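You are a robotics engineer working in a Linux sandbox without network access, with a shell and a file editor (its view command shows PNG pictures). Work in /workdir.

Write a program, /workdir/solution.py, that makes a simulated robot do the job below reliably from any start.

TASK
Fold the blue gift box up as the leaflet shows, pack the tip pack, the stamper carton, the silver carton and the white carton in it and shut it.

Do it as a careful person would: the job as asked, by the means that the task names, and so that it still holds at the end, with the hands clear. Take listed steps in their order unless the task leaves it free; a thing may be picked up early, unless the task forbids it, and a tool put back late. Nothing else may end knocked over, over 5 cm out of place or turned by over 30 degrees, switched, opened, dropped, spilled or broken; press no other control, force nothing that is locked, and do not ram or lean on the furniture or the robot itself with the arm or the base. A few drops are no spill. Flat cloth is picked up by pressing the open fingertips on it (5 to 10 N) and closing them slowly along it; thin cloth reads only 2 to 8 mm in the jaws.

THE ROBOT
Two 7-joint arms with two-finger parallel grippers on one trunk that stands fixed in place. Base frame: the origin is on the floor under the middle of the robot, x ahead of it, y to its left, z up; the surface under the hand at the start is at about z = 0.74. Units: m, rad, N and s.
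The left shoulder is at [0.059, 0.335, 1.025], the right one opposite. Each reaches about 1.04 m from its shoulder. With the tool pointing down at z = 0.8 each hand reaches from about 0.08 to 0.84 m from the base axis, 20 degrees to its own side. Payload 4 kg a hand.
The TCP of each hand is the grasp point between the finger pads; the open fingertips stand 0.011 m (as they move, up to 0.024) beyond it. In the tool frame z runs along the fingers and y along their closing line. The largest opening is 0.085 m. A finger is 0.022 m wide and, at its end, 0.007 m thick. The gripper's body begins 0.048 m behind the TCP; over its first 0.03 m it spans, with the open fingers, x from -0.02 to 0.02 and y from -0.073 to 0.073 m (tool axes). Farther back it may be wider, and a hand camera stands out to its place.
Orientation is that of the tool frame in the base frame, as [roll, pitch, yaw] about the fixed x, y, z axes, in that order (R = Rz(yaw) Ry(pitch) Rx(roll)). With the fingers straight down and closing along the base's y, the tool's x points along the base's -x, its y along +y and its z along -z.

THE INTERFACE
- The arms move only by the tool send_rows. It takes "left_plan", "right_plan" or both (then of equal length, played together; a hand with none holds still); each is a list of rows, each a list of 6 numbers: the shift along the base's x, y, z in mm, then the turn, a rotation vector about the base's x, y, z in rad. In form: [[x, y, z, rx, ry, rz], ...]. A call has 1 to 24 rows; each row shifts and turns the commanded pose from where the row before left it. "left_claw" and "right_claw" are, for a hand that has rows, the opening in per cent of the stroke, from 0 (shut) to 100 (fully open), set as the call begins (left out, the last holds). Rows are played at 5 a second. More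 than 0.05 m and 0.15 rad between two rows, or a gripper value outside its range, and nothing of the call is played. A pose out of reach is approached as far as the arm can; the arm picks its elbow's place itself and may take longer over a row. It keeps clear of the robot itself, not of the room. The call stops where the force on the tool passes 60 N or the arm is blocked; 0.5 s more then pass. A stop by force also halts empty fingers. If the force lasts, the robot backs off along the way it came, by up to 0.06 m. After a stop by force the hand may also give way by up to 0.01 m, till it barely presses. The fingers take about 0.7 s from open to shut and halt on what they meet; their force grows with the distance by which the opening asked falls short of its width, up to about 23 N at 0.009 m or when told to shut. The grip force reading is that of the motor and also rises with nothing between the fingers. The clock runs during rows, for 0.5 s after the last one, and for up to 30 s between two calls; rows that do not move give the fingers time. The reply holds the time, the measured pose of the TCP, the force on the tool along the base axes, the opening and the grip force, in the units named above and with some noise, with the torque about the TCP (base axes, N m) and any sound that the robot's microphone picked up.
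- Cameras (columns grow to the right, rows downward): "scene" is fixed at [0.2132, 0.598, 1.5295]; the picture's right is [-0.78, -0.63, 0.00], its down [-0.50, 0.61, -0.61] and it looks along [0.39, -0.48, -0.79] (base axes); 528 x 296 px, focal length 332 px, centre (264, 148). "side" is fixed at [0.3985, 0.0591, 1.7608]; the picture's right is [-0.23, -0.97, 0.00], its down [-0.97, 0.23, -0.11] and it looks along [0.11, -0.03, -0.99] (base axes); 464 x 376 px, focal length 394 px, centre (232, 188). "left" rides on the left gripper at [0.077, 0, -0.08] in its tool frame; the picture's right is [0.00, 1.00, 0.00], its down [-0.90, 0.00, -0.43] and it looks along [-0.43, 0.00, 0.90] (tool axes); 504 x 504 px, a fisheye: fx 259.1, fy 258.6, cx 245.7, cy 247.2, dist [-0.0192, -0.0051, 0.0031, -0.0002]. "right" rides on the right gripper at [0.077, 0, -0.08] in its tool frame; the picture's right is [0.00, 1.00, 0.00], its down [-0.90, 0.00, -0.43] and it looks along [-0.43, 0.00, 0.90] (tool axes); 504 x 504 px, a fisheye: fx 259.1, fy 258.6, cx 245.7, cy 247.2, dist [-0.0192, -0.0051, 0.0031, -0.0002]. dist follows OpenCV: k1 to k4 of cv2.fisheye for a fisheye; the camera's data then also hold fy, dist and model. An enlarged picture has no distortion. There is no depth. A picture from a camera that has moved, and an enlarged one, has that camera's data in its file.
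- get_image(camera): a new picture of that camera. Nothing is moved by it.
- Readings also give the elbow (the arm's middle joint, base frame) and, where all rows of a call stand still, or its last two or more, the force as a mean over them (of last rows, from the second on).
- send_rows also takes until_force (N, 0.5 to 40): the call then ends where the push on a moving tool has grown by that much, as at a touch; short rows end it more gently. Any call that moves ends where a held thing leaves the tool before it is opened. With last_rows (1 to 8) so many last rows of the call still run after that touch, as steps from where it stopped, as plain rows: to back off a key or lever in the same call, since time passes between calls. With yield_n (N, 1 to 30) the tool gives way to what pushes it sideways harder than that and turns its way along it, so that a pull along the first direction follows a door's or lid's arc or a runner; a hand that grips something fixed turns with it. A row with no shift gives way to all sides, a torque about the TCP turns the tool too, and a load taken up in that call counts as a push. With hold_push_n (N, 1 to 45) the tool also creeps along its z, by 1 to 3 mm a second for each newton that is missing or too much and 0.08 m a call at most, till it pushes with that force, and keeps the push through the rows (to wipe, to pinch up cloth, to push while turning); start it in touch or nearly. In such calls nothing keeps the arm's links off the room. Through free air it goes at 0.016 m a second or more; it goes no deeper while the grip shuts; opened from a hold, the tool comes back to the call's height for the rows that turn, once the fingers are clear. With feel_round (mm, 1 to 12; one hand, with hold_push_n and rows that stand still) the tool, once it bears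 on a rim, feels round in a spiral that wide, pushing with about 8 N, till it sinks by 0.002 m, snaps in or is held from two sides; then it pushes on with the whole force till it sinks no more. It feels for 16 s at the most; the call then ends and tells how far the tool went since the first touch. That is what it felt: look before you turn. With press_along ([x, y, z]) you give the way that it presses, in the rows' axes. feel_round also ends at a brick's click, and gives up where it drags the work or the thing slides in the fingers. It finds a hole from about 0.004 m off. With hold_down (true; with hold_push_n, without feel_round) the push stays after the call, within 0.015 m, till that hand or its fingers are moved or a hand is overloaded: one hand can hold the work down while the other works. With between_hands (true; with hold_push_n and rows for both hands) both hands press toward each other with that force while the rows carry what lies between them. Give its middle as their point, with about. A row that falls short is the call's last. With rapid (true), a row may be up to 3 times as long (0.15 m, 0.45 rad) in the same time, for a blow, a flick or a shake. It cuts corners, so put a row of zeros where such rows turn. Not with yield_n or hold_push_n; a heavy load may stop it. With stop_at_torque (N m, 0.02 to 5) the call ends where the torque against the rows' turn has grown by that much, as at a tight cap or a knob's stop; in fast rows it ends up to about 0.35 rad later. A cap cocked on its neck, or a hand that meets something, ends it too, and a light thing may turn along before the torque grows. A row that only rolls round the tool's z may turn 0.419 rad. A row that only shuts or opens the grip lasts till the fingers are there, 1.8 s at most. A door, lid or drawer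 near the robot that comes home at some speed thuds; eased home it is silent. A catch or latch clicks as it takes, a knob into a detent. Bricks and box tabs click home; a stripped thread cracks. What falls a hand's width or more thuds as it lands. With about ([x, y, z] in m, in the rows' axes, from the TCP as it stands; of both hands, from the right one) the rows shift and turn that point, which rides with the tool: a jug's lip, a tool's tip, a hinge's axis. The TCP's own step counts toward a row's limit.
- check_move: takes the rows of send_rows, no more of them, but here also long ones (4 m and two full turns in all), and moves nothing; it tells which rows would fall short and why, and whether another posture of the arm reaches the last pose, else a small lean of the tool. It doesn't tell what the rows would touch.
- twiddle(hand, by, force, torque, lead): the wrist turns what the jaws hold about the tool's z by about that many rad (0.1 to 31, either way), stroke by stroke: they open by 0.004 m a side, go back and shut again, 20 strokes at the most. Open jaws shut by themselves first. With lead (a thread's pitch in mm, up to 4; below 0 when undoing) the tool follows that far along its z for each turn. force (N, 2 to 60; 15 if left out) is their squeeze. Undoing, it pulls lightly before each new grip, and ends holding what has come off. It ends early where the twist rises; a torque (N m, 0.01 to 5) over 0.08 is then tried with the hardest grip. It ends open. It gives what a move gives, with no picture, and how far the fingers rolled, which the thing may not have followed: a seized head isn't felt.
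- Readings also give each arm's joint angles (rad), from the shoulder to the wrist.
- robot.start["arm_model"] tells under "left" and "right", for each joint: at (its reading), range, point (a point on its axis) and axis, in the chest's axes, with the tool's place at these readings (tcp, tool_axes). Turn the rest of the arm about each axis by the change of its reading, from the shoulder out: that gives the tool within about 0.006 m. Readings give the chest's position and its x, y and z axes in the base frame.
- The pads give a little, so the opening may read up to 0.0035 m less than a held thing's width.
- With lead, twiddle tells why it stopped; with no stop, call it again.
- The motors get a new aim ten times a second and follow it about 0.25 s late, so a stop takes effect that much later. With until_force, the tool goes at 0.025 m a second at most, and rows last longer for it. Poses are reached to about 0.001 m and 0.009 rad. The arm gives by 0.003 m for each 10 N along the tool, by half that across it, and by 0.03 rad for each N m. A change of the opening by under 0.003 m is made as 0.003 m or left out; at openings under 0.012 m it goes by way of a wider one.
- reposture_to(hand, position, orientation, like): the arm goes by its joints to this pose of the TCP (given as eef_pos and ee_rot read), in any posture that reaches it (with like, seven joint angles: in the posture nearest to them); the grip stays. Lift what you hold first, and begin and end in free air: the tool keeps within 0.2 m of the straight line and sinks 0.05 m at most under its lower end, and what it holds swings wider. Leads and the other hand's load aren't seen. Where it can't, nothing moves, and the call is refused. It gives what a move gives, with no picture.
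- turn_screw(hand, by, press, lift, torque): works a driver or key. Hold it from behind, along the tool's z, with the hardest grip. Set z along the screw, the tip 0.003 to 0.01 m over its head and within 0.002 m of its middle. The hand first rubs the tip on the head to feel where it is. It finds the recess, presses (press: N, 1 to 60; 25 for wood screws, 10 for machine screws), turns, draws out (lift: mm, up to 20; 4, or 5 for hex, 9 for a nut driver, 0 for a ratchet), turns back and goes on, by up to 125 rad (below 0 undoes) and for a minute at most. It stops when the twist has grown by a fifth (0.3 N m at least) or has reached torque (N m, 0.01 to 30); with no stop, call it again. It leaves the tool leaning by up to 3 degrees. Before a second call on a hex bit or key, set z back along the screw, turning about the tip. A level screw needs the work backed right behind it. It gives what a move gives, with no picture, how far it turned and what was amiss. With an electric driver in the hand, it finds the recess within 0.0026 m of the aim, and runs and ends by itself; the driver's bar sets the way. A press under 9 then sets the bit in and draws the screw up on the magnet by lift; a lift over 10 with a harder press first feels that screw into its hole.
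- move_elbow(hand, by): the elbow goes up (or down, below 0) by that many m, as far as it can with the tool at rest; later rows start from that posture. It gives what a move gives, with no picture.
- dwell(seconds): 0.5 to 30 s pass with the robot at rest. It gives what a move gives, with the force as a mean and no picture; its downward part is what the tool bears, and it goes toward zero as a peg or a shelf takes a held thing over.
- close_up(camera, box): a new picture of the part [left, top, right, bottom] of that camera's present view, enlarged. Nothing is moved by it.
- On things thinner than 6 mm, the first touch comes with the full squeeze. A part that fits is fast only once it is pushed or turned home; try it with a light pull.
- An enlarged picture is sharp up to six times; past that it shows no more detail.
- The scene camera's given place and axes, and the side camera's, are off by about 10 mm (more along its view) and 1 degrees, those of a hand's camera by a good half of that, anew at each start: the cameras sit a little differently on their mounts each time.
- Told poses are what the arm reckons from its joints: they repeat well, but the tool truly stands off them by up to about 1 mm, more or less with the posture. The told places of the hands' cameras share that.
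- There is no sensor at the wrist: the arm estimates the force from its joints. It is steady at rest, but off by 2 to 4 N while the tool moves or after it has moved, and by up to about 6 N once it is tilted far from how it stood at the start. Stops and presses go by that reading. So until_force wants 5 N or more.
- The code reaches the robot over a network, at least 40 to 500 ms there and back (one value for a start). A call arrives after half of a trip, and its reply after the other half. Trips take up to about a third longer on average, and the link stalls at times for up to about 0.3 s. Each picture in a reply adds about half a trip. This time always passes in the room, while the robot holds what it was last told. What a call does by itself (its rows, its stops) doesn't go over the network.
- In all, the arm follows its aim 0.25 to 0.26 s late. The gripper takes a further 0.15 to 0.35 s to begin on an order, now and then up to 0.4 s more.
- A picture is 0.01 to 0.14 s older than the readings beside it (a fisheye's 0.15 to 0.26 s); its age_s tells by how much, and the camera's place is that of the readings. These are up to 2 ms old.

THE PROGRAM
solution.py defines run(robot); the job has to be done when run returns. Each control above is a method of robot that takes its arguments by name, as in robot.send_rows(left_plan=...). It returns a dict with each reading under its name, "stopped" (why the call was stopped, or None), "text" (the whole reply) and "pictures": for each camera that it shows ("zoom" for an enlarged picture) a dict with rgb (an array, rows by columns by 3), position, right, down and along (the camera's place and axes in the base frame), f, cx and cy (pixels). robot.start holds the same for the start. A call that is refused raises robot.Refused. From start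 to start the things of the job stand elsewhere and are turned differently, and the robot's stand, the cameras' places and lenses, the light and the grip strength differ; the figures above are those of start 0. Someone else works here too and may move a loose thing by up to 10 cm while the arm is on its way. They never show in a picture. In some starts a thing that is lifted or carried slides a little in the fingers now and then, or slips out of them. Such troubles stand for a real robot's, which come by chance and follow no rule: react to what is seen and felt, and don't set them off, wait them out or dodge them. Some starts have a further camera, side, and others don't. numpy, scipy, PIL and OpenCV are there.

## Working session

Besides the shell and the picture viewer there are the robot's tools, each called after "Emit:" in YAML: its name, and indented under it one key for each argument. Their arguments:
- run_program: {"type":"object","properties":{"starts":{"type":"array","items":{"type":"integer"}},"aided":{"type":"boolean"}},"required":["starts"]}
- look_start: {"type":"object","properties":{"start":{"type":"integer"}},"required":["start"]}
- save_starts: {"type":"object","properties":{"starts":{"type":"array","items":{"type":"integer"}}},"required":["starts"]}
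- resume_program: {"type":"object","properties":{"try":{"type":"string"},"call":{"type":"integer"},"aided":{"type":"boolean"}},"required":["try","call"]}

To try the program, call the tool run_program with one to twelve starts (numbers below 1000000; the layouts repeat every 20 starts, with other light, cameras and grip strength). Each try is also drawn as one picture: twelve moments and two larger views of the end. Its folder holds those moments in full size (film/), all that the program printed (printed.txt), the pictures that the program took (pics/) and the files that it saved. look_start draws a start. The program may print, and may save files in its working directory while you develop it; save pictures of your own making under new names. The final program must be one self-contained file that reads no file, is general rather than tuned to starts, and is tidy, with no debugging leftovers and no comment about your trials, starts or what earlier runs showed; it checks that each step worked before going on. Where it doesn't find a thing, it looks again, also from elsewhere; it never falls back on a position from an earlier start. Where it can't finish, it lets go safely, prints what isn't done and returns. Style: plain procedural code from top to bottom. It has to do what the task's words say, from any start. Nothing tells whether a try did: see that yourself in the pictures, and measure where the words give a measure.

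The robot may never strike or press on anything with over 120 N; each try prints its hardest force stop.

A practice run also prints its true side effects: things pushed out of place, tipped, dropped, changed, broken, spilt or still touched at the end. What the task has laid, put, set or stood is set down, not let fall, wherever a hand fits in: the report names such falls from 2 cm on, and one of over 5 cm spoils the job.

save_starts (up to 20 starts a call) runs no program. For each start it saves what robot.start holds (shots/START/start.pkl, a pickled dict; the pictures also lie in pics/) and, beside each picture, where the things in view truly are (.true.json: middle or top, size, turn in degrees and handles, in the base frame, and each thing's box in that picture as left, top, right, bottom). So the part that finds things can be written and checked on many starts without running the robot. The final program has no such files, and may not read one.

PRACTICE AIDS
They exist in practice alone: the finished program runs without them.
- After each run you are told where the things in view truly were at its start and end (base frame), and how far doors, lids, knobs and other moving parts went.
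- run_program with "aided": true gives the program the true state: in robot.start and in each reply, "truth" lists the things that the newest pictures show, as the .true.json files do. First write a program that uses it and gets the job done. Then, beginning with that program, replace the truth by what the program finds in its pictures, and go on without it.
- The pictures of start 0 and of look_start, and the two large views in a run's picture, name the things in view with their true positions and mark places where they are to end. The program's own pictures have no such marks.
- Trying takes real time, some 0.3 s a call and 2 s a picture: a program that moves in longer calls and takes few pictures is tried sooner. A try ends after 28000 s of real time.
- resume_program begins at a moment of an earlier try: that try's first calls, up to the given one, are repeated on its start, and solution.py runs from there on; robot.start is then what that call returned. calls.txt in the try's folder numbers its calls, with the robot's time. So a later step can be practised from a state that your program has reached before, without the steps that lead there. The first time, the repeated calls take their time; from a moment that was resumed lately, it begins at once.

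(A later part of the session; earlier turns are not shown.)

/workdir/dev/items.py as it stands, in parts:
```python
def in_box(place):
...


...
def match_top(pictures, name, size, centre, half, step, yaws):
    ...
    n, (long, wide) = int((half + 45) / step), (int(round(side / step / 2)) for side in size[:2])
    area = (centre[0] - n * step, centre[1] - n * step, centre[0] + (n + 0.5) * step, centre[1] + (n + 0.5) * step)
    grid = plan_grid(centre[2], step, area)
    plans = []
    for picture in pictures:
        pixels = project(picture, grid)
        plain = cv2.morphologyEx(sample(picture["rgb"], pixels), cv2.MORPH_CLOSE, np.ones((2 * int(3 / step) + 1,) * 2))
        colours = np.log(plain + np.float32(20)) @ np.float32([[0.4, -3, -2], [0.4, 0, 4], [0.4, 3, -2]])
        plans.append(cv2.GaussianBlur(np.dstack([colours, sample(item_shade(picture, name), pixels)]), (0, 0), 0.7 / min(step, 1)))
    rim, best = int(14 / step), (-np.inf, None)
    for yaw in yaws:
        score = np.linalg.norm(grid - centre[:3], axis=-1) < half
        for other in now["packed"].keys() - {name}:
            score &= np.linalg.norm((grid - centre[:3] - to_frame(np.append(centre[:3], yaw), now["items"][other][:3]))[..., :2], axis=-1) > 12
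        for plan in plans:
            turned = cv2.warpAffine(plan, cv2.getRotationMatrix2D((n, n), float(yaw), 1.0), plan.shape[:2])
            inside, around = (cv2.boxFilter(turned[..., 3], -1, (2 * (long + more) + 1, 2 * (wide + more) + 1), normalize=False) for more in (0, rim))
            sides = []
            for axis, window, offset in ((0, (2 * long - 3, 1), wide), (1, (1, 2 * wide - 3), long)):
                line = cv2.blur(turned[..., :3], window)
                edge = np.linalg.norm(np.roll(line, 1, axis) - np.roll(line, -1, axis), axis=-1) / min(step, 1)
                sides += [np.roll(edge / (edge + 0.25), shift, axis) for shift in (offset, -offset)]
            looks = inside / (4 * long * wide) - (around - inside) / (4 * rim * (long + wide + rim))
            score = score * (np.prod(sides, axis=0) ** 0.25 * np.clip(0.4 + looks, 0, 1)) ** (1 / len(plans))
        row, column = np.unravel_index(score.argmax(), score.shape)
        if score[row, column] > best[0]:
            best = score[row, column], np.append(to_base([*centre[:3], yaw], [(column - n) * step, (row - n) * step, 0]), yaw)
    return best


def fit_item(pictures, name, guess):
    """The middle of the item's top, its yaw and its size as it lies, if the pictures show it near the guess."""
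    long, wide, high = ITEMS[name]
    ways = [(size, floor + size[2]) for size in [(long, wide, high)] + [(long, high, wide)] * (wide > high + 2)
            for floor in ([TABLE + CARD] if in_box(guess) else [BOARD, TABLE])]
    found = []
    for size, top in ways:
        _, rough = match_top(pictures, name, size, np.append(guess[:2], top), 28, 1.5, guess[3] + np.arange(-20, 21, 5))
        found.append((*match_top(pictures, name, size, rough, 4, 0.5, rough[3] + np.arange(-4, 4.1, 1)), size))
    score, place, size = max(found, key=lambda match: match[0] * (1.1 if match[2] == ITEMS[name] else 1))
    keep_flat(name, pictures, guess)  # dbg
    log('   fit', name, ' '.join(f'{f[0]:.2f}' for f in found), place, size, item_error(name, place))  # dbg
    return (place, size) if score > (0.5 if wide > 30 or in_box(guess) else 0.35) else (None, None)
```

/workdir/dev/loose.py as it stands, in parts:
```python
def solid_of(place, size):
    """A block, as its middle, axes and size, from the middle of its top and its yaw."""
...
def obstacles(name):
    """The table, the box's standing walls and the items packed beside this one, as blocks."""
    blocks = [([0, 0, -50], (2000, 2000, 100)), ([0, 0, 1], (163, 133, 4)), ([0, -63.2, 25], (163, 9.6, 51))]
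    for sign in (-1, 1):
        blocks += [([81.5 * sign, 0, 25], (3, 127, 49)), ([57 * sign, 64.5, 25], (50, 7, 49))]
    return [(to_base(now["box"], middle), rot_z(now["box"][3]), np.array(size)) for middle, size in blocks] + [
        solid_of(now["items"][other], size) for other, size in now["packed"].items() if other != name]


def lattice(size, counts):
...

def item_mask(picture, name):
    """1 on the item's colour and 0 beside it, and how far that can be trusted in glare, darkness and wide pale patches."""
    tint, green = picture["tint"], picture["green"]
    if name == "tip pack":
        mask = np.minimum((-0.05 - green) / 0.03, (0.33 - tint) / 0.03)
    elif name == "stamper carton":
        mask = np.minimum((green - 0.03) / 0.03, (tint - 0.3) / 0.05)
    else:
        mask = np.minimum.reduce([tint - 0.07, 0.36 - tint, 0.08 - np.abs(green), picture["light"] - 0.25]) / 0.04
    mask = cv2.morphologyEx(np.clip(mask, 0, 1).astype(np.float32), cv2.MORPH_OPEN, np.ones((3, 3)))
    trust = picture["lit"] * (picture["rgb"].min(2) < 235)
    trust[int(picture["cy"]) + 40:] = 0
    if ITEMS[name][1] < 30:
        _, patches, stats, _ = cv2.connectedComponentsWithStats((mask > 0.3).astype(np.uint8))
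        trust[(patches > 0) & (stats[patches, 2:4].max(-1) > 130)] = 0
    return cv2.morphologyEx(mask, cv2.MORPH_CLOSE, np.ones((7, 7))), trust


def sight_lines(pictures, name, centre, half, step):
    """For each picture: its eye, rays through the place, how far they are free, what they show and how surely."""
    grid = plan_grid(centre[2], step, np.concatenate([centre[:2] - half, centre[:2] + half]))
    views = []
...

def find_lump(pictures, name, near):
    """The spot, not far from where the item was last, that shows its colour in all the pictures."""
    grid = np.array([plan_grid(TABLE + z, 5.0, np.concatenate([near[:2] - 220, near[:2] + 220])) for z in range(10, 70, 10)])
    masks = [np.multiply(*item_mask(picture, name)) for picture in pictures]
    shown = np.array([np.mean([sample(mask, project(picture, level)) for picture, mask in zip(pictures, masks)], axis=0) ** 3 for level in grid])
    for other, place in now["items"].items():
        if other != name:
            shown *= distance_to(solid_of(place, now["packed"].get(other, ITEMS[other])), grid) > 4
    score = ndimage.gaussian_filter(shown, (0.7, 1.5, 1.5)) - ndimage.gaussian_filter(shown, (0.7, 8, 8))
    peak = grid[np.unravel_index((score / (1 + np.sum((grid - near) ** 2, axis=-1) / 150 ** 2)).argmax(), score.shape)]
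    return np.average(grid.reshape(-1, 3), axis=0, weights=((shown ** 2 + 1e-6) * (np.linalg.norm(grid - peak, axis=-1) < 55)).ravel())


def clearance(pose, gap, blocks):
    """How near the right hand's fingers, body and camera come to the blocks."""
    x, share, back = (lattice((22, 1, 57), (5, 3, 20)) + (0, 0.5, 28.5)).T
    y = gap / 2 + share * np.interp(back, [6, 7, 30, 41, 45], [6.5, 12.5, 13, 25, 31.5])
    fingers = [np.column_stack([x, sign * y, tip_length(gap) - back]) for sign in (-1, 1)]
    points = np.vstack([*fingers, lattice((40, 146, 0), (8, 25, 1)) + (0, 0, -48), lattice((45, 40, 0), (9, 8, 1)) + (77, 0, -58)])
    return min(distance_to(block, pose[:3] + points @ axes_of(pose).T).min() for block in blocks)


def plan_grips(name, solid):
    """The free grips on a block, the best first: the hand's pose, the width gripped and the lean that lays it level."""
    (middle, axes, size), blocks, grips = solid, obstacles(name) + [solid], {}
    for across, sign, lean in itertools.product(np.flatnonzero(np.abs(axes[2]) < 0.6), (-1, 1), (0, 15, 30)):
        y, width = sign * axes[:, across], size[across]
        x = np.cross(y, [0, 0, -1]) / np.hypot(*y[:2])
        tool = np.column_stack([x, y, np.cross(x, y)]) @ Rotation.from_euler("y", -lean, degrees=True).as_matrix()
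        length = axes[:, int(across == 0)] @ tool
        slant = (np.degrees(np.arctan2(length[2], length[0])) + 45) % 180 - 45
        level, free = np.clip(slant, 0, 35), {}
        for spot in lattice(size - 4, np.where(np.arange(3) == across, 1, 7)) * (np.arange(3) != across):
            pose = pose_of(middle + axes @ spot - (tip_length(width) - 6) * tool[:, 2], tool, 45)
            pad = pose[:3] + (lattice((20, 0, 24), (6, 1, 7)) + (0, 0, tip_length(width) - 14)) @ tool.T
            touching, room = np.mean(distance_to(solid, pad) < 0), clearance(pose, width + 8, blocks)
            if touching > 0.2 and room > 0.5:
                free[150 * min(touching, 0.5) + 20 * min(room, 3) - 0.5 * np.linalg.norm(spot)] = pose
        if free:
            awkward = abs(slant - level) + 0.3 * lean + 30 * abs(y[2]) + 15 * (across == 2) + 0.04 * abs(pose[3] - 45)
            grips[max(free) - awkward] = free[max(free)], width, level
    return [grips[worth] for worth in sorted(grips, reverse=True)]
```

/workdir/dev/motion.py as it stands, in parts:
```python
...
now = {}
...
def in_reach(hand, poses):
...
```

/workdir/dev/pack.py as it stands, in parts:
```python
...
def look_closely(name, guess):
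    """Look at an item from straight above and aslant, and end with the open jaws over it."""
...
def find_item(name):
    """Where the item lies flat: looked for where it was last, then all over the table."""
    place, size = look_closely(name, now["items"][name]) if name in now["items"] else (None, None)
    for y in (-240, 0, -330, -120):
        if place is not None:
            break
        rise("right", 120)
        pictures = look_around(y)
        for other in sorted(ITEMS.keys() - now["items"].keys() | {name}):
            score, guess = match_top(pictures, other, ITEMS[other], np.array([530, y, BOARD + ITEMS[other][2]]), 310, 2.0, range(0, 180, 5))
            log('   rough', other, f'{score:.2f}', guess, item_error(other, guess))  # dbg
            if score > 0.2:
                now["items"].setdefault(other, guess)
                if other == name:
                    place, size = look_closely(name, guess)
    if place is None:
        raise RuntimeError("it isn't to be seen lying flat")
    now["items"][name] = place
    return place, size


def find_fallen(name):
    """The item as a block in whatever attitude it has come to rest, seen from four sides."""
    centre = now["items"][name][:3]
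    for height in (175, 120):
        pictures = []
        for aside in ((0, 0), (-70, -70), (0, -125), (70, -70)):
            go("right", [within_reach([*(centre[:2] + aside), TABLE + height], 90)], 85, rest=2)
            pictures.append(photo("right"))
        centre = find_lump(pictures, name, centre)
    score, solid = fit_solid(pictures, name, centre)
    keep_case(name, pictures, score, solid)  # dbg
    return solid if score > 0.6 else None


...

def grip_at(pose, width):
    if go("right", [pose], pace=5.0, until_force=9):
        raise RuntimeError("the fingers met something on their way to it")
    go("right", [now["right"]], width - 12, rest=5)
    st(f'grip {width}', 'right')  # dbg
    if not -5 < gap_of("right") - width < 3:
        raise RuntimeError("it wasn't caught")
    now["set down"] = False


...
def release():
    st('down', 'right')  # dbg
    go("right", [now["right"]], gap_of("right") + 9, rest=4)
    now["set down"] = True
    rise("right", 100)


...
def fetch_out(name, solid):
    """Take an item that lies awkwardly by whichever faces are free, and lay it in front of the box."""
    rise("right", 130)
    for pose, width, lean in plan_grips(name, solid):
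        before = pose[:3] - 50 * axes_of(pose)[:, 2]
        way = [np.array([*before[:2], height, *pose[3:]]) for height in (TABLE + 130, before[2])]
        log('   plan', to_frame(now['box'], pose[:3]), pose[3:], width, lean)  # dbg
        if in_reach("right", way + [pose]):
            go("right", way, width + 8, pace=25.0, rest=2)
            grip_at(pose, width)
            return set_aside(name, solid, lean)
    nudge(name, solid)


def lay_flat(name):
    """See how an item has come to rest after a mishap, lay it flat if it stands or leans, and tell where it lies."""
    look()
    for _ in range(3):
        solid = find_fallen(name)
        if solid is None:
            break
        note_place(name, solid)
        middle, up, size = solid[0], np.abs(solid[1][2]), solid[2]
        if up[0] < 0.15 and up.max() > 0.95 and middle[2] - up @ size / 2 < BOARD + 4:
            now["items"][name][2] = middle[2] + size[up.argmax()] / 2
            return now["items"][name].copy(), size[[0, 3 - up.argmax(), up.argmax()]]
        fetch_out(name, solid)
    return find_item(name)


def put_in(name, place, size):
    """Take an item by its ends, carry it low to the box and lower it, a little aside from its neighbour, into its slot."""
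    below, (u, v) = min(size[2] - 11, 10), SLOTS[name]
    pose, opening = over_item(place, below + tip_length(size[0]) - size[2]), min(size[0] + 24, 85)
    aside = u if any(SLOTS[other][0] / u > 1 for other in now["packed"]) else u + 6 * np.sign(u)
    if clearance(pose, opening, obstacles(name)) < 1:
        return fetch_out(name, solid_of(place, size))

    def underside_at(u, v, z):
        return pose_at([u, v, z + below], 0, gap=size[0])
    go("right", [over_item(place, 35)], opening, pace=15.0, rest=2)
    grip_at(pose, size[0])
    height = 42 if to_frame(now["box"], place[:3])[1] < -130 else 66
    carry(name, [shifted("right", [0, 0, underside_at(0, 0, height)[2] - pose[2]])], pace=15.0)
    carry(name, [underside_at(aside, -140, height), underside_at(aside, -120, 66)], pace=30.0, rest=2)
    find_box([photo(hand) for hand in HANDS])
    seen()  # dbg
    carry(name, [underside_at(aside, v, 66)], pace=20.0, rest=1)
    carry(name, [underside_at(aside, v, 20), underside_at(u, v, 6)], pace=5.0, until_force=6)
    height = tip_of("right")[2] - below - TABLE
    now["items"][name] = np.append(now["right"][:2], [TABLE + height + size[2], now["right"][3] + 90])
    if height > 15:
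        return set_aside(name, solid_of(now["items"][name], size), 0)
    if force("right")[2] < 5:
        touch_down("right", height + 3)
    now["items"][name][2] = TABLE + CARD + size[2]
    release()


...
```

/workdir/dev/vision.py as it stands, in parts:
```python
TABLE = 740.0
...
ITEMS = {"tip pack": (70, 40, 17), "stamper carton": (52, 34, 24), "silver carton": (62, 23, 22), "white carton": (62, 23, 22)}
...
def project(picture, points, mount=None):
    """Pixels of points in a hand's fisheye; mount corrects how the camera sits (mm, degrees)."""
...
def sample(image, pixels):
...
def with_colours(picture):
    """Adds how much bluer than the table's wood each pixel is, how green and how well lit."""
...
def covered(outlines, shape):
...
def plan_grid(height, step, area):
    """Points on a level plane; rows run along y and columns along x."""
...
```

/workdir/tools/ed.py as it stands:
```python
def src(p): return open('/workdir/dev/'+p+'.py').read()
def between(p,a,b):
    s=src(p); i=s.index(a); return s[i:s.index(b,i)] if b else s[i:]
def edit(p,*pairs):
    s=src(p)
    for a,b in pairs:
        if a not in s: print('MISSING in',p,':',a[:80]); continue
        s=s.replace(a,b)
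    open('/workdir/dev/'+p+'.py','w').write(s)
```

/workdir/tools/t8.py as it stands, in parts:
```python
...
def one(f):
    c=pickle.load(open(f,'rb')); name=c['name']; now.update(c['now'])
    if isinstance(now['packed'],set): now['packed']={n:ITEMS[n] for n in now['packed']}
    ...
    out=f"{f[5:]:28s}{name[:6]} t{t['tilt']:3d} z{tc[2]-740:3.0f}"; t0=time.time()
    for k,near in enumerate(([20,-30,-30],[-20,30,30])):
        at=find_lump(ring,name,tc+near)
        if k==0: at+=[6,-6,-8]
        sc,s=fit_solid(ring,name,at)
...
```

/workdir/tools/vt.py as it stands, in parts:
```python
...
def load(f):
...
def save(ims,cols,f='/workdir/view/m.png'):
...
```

View /workdir/view/m.png

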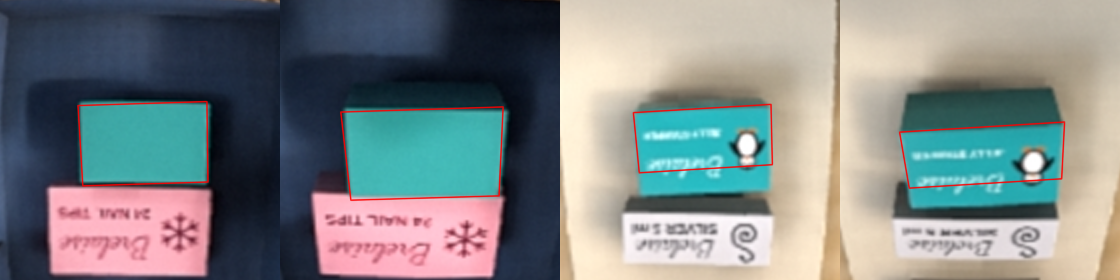

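```bash
cd /workdir; cat > tools/t10.py <<'E'
"""summary of flat fits for variants of items.py"""
import pickle,os,collections
os.environ['OMP_NUM_THREADS']=os.environ['OPENBLAS_NUM_THREADS']='1'
exec(open('/workdir/tools/vt.py').read())
exec(open('/workdir/dev/loose.py').read())
exec(open(sys.argv[1]).read())
cv2.setNumThreads(1)
keep_flat=lambda *a:0
item_error=lambda *a:''
LOG=[]
log=lambda *a: LOG.append(a)
def one(f):
    c=pickle.load(open(f,'rb')); name=c['name']; now.update(c['now'])
    if name not in c['truth']: return None
    t=c['truth'][name]; tc=1000*np.array(t['centre'])
    pics=[with_colours(p) for p in c['pics']]
    fit_item(pics,name,c['guess']); a=LOG[-1]; place,size=a[3:5]; sc=list(map(float,a[2].split()))
    e=np.hypot(*(place[:2]-tc[:2])); ey=abs((place[3]-t['yaw']+90)%180-90)
    kind='false' if np.linalg.norm(tc[:2]-c['guess'][:2])>30 or 12<t['tilt']%180<78 or 102<t['tilt']<168 else 'side' if 78<=t['tilt']<=102 else 'true'
    return (name[:6],'box' if in_box(place) else 'out',kind),(max(sc),e,ey,abs(place[2]-1000*t['foot_top_z'][1]),sorted(sc+[0])[-2]/max(sc))
if __name__=='__main__':
    from multiprocessing import Pool
    d=collections.defaultdict(list)
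    for r in Pool(2).imap(one,sys.argv[2:]):
        if r: d[r[0]].append(r[1])
    for k in sorted(d):
        a=np.array(d[k]); print(' '.join(k),len(a),'score %.2f %.2f %.2f'%tuple(np.percentile(a[:,0],[0,50,100])),*(('err %.1f %.1f yaw %.1f %.1f z %.0f second %.2f'%(a[:,1].mean(),a[:,1].max(),a[:,2].mean(),a[:,2].max(),a[:,3].max(),a[:,4].max()),) if k[2]!='false' else ()))
E
ls runs/06[457]*/flat*.pkl | wc -l; time python3 tools/t10.py dev/items.py runs/06[457]*/flat*.pkl
sed -e 's/np.clip(0.4 + looks, 0, 1)/np.maximum(0.4 + looks, 0)/' -e 's#(0, 0), 0.7 / min(step, 1)))#(0, 0), max(0.7, 1.1 / step)))#' -e 's#np.roll(line, 1, axis) - np.roll(line, -1, axis), axis=-1) / min(step, 1)#np.roll(line, 1, axis) - np.roll(line, -1, axis), axis=-1) * max(1, 1.3 / step)#' dev/items.py > /tmp/i1.py; echo; python3 tools/t10.py /tmp/i1.py runs/06[457]*/flat*.pkl
```

```text
109
silver box false 5 score 0.16 0.16 0.16
silver box side 8 score 0.32 0.33 0.33 err 1.2 1.7 yaw 0.2 1.0 z 1 second 0.00
silver out false 13 score 0.17 0.28 0.29
silver out side 5 score 0.29 0.30 0.30 err 0.7 0.9 yaw 0.1 0.2 z 1 second 0.80
silver out true 6 score 0.42 0.48 0.51 err 1.4 2.7 yaw 0.0 0.0 z 0 second 0.72
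stampe box true 2 score 0.82 0.82 0.82 err 1.7 2.2 yaw 2.2 2.6 z 0 second 0.77
stampe out true 15 score 0.69 0.85 0.89 err 1.3 4.6 yaw 0.5 1.2 z 2 second 0.99
tip pa box true 4 score 0.79 0.83 0.85 err 1.0 1.4 yaw 0.3 0.5 z 0 second 0.47
tip pa out false 30 score 0.24 0.34 0.39
tip pa out true 17 score 0.67 0.73 0.77 err 1.1 2.0 yaw 0.2 1.0 z 0 second 0.74
white  out false 1 score 0.09 0.09 0.09
white  out true 3 score 0.42 0.43 0.48 err 1.4 2.2 yaw 0.0 0.0 z 0 second 0.69

silver box false 4 score 0.18 0.18 0.18
silver box side 8 score 0.33 0.33 0.34 err 1.2 1.7 yaw 0.1 0.3 z 1 second 0.00
silver out false 14 score 0.18 0.29 0.30
silver out side 5 score 0.30 0.30 0.30 err 0.7 0.9 yaw 0.1 0.2 z 1 second 0.87
silver out true 6 score 0.44 0.49 0.51 err 1.4 2.7 yaw 0.0 0.0 z 0 second 0.80
stampe box true 2 score 1.13 1.13 1.14 err 2.1 2.2 yaw 0.7 0.8 z 0 second 0.71
stampe out true 15 score 0.80 1.02 1.17 err 1.1 2.0 yaw 0.5 4.0 z 0 second 0.94
tip pa box true 4 score 0.91 1.10 1.12 err 1.1 1.5 yaw 0.3 0.5 z 0 second 0.43
tip pa out false 30 score 0.25 0.39 0.45
tip pa out true 17 score 0.87 0.97 1.01 err 1.1 1.9 yaw 0.2 1.0 z 0 second 0.78
white  out false 1 score 0.10 0.10 0.10
white  out true 3 score 0.42 0.44 0.47 err 1.4 2.2 yaw 0.0 0.0 z 0 second 0.81
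real	0m44.174s
user	1m24.066s
sys	0m2.074s
```

```bash
cd /workdir; cp /tmp/i1.py dev/items.py; cat > /tmp/e.py <<'E'
exec(open('/workdir/tools/ed.py').read())
edit('items',("score > (0.5 if wide > 30 or in_box(guess) else 0.35)","score > (0.62 if wide > 30 else 0.5 if in_box(guess) else 0.36)"))
edit('loose',
("""        trust[(patches > 0) & (stats[patches, 2:4].max(-1) > 130)] = 0
""","""        trust[(patches > 0) & (stats[patches, 2:4].max(-1) > 130)] = 0
    for twin, place in now["items"].items():
        if twin != name and ITEMS[twin] == ITEMS[name]:
            middle, axes, size = solid_of(place, ITEMS[twin])
            outline = cv2.convexHull(project(picture, middle + lattice(size + 5, (2, 2, 2)) @ axes.T).astype(np.float32))
            trust *= 1 - covered([outline], trust.shape)
"""),
("and how far that can be trusted in glare, darkness and wide pale patches.","and how far that can be trusted (not in glare or darkness, nor on pale things)."),
(between('loose','def find_lump(','def clearance('),'''def find_lump(pictures, name, near):
    """The spot, not far from where the item was last, that shows its colour in all the pictures."""
    grid = np.array([plan_grid(TABLE + z, 5.0, np.concatenate([near[:2] - 150, near[:2] + 150])) for z in range(10, 70, 10)])
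    masks = [np.multiply(*item_mask(picture, name)) for picture in pictures]
    shown = np.array([np.mean([sample(mask, project(picture, level)) for picture, mask in zip(pictures, masks)], axis=0) ** 3 for level in grid])
    score = ndimage.gaussian_filter(shown, (0.7, 1.5, 1.5)) - ndimage.gaussian_filter(shown, (0.7, 8, 8))
    peak = grid[np.unravel_index((score / (1 + np.sum((grid - near) ** 2, axis=-1) / 100 ** 2)).argmax(), score.shape)]
    return np.average(grid.reshape(-1, 3), axis=0, weights=((shown ** 2 + 1e-6) * (np.linalg.norm(grid - peak, axis=-1) < 55)).ravel())


'''),
("if touching > 0.2 and room > 0.5:","if touching > 0.2 and room > 0.5 and clearance(pose, width, blocks[:-1]) > 0:"))
edit('pack',
("""    centre = now["items"][name][:3]
""","""    centre = last = now["items"][name][:3]
"""),
("centre = find_lump(pictures, name, centre)","centre = find_lump(pictures, name, last)"),
("score > 0.6 else None","score > 0.72 else None"),
("if clearance(pose, opening, obstacles(name)) < 1:","if min(clearance(pose, gap, obstacles(name)) for gap in (opening, size[0] + 2)) < 1:"))
E
python3 /tmp/e.py; cat > tools/t11.py <<'E'
import pickle
exec(open('/workdir/tools/vt.py').read())
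exec(open('/workdir/dev/loose.py').read())
ims=[]
for f in sys.argv[1:]:
    c=pickle.load(open(f,'rb')); now.update(c['now']); t=c['truth'][c['name']]; tc=1000*np.array(t['centre'])
    p=with_colours((c.get('ring') or c['pics'])[0]); x,y=project(p,tc).astype(int); x=np.clip(x,80,424); y=np.clip(y,60,444); sl=np.s_[y-60:y+60,x-80:x+80]
    g=lambda a,lo,hi: cv2.applyColorMap(np.clip((a[sl]-lo)/(hi-lo)*255,0,255).astype(np.uint8),cv2.COLORMAP_TURBO)[:,:,::-1]
    ims+=[cv2.resize(i,None,fx=1.5,fy=1.5) for i in (p['rgb'][sl],g(p['tint'],-0.05,0.35),g(p['green'],-0.05,0.05),g(p['light'],0,2))]
save(ims,4)
E
python3 tools/t11.py runs/067_start4{2,4}/flat02.pkl runs/067_start{47,49,55}/flat02.pkl runs/067_start49/flat03.pkl
```

```text
(no output)
```

View /workdir/view/m.png

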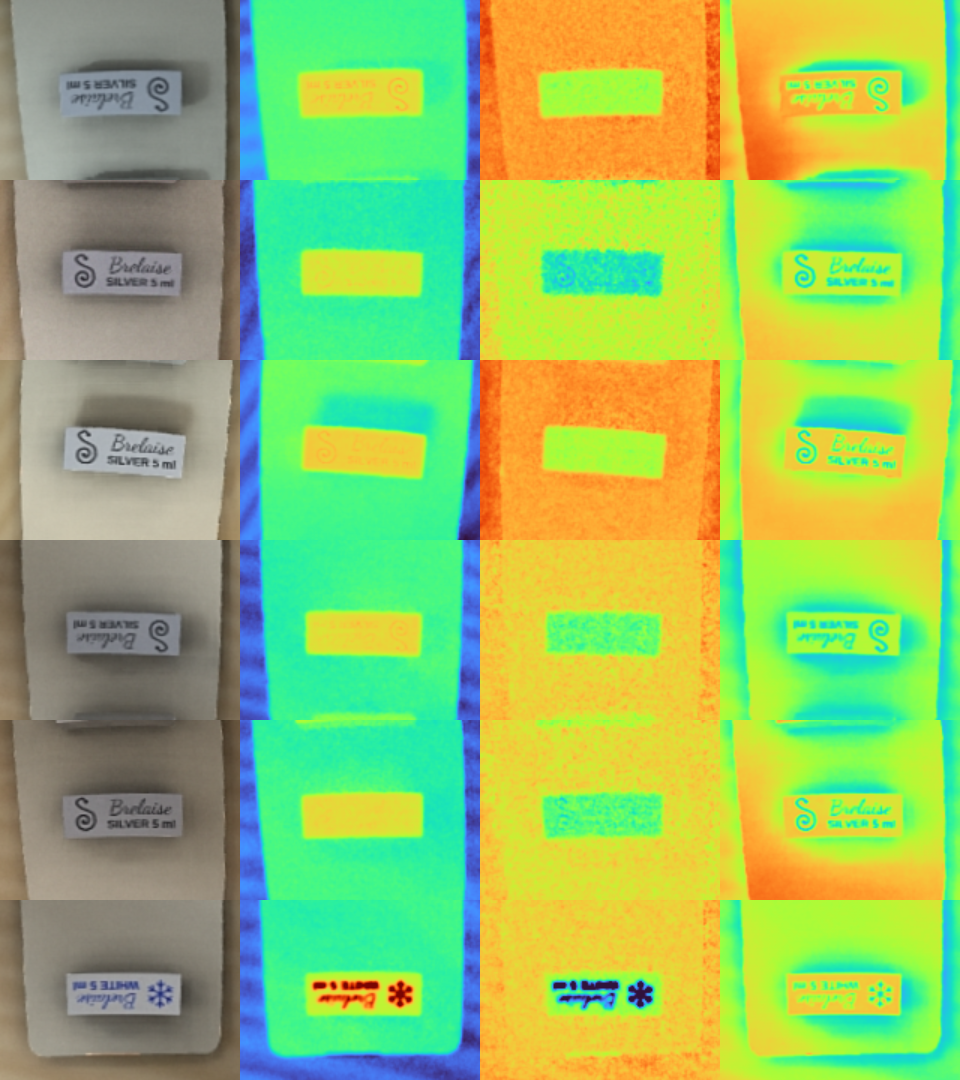

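```bash
cd /workdir; cat > /tmp/e.py <<'E'
exec(open('/workdir/tools/ed.py').read())
edit('loose',
(between('loose','def item_mask(','    for twin, place'),'''def item_mask(picture, name):
    """1 on the item's colour and 0 beside it, and how far that can be trusted (not in glare or darkness, nor on its twin)."""
    tint, green = picture["tint"], picture["green"]
    if name == "tip pack":
        mask = np.minimum((-0.05 - green) / 0.03, (0.33 - tint) / 0.03)
    elif name == "stamper carton":
        mask = np.minimum((green - 0.03) / 0.03, (tint - 0.3) / 0.05)
    else:
        mask = np.minimum.reduce([tint - 0.07, 0.36 - tint, 0.08 - np.abs(green), picture["light"] - 0.25]) / 0.04
        _, patches, stats, _ = cv2.connectedComponentsWithStats(cv2.morphologyEx((mask > 0).astype(np.uint8), cv2.MORPH_OPEN, np.ones((3, 3))))
        for board in 1 + np.flatnonzero(stats[1:, 2:4].max(-1) > 130):
            on = patches == board
            mask[on] = np.minimum(mask[on], (tint[on] - np.median(tint[on]) - 0.02) / 0.025)
    mask = cv2.morphologyEx(np.clip(mask, 0, 1).astype(np.float32), cv2.MORPH_OPEN, np.ones((3, 3)))
    trust = picture["lit"] * (picture["rgb"].min(2) < 235)
    trust[int(picture["cy"]) + 40:] = 0
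'''))
edit('loose',("blocks = [([0, 0, -50]","blocks = [([0, 0, -50]"))
E
python3 /tmp/e.py; cat > /tmp/conv.py <<'E'
import pickle,sys
for i,f in enumerate(sys.argv[1:]):
    c=pickle.load(open(f,'rb')); c['ring']=c['pics']; pickle.dump(c,open(f'/tmp/fc{i}.pkl','wb'))
E
python3 /tmp/conv.py runs/067_start4{2,4}/flat02.pkl runs/067_start{47,49,55}/flat02.pkl runs/067_start49/flat03.pkl runs/067_start44/flat03.pkl runs/067_start47/flat04.pkl; python3 tools/t7.py /tmp/fc?.pkl | grep -v grip
```

```text
lump [0.7 0.6 6.9] /tmp/fc0.pkl silver carton 0.97 err [-1.8  0.7 -3.6] tilt 8.0 0 inclines [-0.1  7.7 82.3] 3.3s
lump [ 0.8 -0.4  6.9] /tmp/fc1.pkl silver carton 0.97 err [-1.6  1.8 -5.1] tilt 8.0 0 inclines [-1.2  7.8 82.1] 2.6s
lump [ 0.5 -1.2  6.8] /tmp/fc2.pkl silver carton 0.97 err [-2.   0.7 -4.7] tilt 8.0 0 inclines [-0.2  7.7 82.2] 3.6s
lump [ 0.7 -1.   7.7] /tmp/fc3.pkl silver carton 0.96 err [-2.3 -2.3 -4.8] tilt 8.0 0 inclines [-0.9  8.3 81.6] 3.2s
lump [-1.  -1.1  9.1] /tmp/fc4.pkl silver carton 0.96 err [-3.3 -1.5 -2.6] tilt 7.0 0 inclines [ 0.2  7.4 82.6] 3.1s
lump [-0.8 -0.2 10. ] /tmp/fc5.pkl white carton 0.93 err [-3.3 -2.2 -4.6] tilt 8.0 0 inclines [-0.1  8.2 81.8] 3.3s
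lump [-1.5 -1.5  9.3] /tmp/fc6.pkl white carton 0.91 err [-1.2  2.1 -5.4] tilt 8.0 0 inclines [-0.5  7.8 82.2] 2.8s
lump [-0.6 -0.3  8.6] /tmp/fc7.pkl white carton 0.92 err [-2.6  1.4 -5.5] tilt 8.0 0 inclines [ 0.6  8.2 81.8] 3.1s
```

View /workdir/view/m.png

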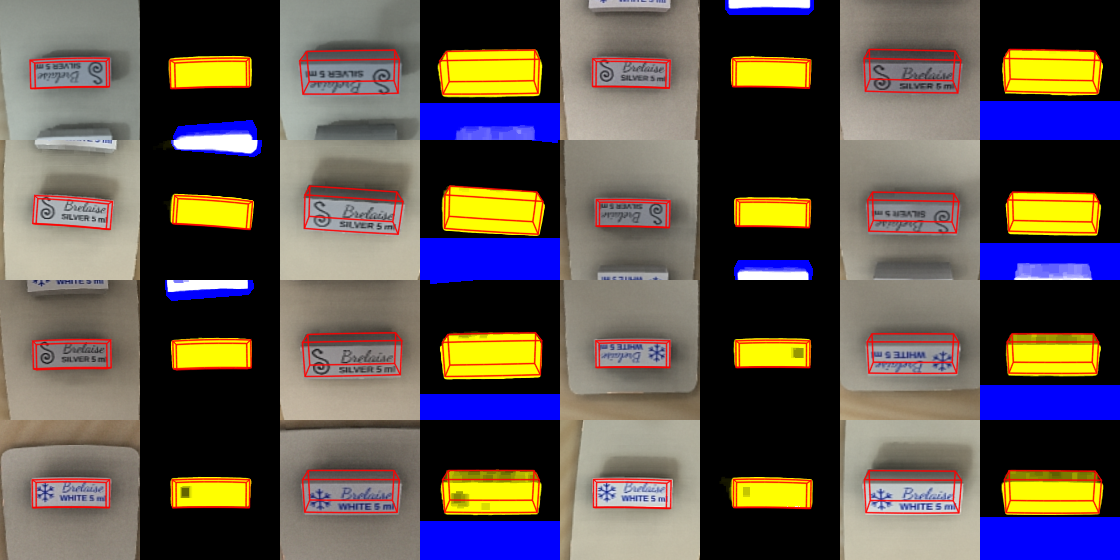

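```bash
cd /workdir; cat > /tmp/e.py <<'E'
exec(open('/workdir/tools/ed.py').read())
edit('loose',
("the box's standing walls and the items packed beside this one, as blocks","the box's standing walls and the other items, as blocks"),
("""        solid_of(now["items"][other], size) for other, size in now["packed"].items() if other != name]""",
"""        solid_of(place, now["packed"].get(other, ITEMS[other])) for other, place in now["items"].items() if other != name]"""))
edit('pack',
("""            if score > 0.2:
                now["items"].setdefault(other, guess)
                if other == name:
                    place, size = look_closely(name, guess)
""","""            if other == name and score > 0.2:
                place, size = look_closely(name, guess)
            elif score > (0.62 if ITEMS[other][1] > 30 else 0.4):
                now["items"][other] = guess
"""),
("""def grip_at(pose, width):
""","""def failed_before(pose):
    return any(np.linalg.norm(pose - grip) < 12 for grip in now["failed grips"])


def grip_at(pose, width):
    now["failed grips"].append(pose)
"""),
("""    now["set down"] = False
""","""    now["failed grips"].pop()
    now["set down"] = False
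"""),
("""        if in_reach("right", way + [pose]):""","""        if not failed_before(pose) and in_reach("right", way + [pose]):"""),
("""    if min(clearance(pose, gap""","""    if failed_before(pose) or min(clearance(pose, gap"""),
("""    now["set down"] = True
    for tries_left""","""    now.update({"set down": True, "failed grips": []})
    for tries_left"""))
E
python3 /tmp/e.py; ls runs/067_start44/case*.pkl runs/067_start49/case{3,4,5,6,7,8,11}.pkl >> view/cases.txt; sed -i 's/for k,near in enumerate((\[20,-30,-30\],\[-20,30,30\]))/for k,near in enumerate(([0,0,0],[-20,30,30])) if 0 else [(1,[-20,30,10])]/' tools/t8.py; python3 tools/t8.py $(cat view/cases.txt) | grep -E 'silver|white|BAD'; ./mk.py extra=x5
```

```text
060_start32/case0.pkl       silver t 90 z 31 | [ 0.9 -0.1  8.4] 0.89 e 1.1 [88.  1.  2.] 2s
064_start25/case5.pkl       silver t  0 z 14 | [ 1.7 -0.7 11.7] 0.95 e 0.9 [ 0.  4. 86.] 3s
065_start41/case6.pkl       silver t 90 z 11 | [-0.1  2.1 12.2] 0.90 e 1.3 [ 0.  4. 86.] 2s
065_start41/case9.pkl       silver t 90 z 14 | [ 1.2  0.7 12.1] 0.94 e 1.3 [ 0.  7. 83.] 2s
067_start44/case10.pkl      white  t  0 z 11 | [ 2.6  1.8 11.3] 0.94 e 1.9 [ 0. 88.  2.] 2s
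067_start44/case11.pkl      white  t  0 z 14 | [ 1.2  2.7 10.3] 0.89 e 1.8 [ 0.  1. 89.] 2s
067_start44/case12.pkl      white  t  0 z 14 | [1.  2.  9.9] 0.88 e 2.6 [ 0. 14. 76.] 2s
067_start44/case13.pkl      white  t  0 z 14 | [0.4 2.6 9.9] 0.89 e 2.1 [ 0. 12. 78.] 2s
067_start44/case16.pkl      silver t  0 z 14 | [ 0.2 -0.4 10.1] 0.97 e 3.0 [ 0. 17. 73.] 2s
067_start44/case17.pkl      white  t  0 z 14 | [1.3 2.2 9.9] 0.89 e 2.8 [ 0. 16. 74.] 2s
067_start44/case6.pkl       silver t 43 z 32 | [ 0.9 -2.   2.5] 0.95 e 2.0 [44.  2. 46.] 2s
067_start44/case7.pkl       silver t  0 z 11 | [ 1.8 -0.3 10.8] 0.98 e 2.2 [ 0.  2. 88.] 2s
067_start44/case8.pkl       silver t  0 z 14 | [ 0.3 -0.1 10.2] 0.96 e 3.0 [ 0. 17. 73.] 2s
067_start44/case9.pkl       white  t 56 z 32 | [ 1.7 -0.3 -0.8] 0.97 e 1.8 [57.  1. 33.] 2s
067_start49/case5.pkl       silver t 90 z 34 | [ 3.3  2.1 -3.7] 0.95 e 2.7 [88.  2.  0.] 2s
067_start49/case6.pkl       silver t180 z 11 | [ 1.7 -0.3 11.3] 0.98 e 2.3 [ 1.  2. 88.] 2s
067_start49/case7.pkl       silver t180 z 14 | [-0.6 -3.2 12.4] 0.94 e 3.0 [ 0. 79. 11.] 2s
067_start49/case8.pkl       white  t  0 z 14 | [-0.2  0.2 10.6] 0.92 e 2.2 [ 0.  2. 88.] 2s
1468 lines
```

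```bash
cd /workdir; sed -i 's/up.max() > 0.95/up.max() > 0.9/' dev/pack.py; sed -i 's/^SEED = .*/SEED = 3/' dev/x5.py; ./mk.py extra=x5; cat > tr.sh <<'E'
#!/bin/bash
# tr.sh RUN STAGE N : short trace of a run from a stage on
sed -n "/== $2/,\$p" /workdir/runs/$1/log.txt | grep -vE '   look|>>' | sed -E 's/ \|  box.*//; s/ +/ /g' | cut -c1-${4:-150} | head -${3:-20}
E
chmod +x tr.sh
```

```text
1468 lines
```

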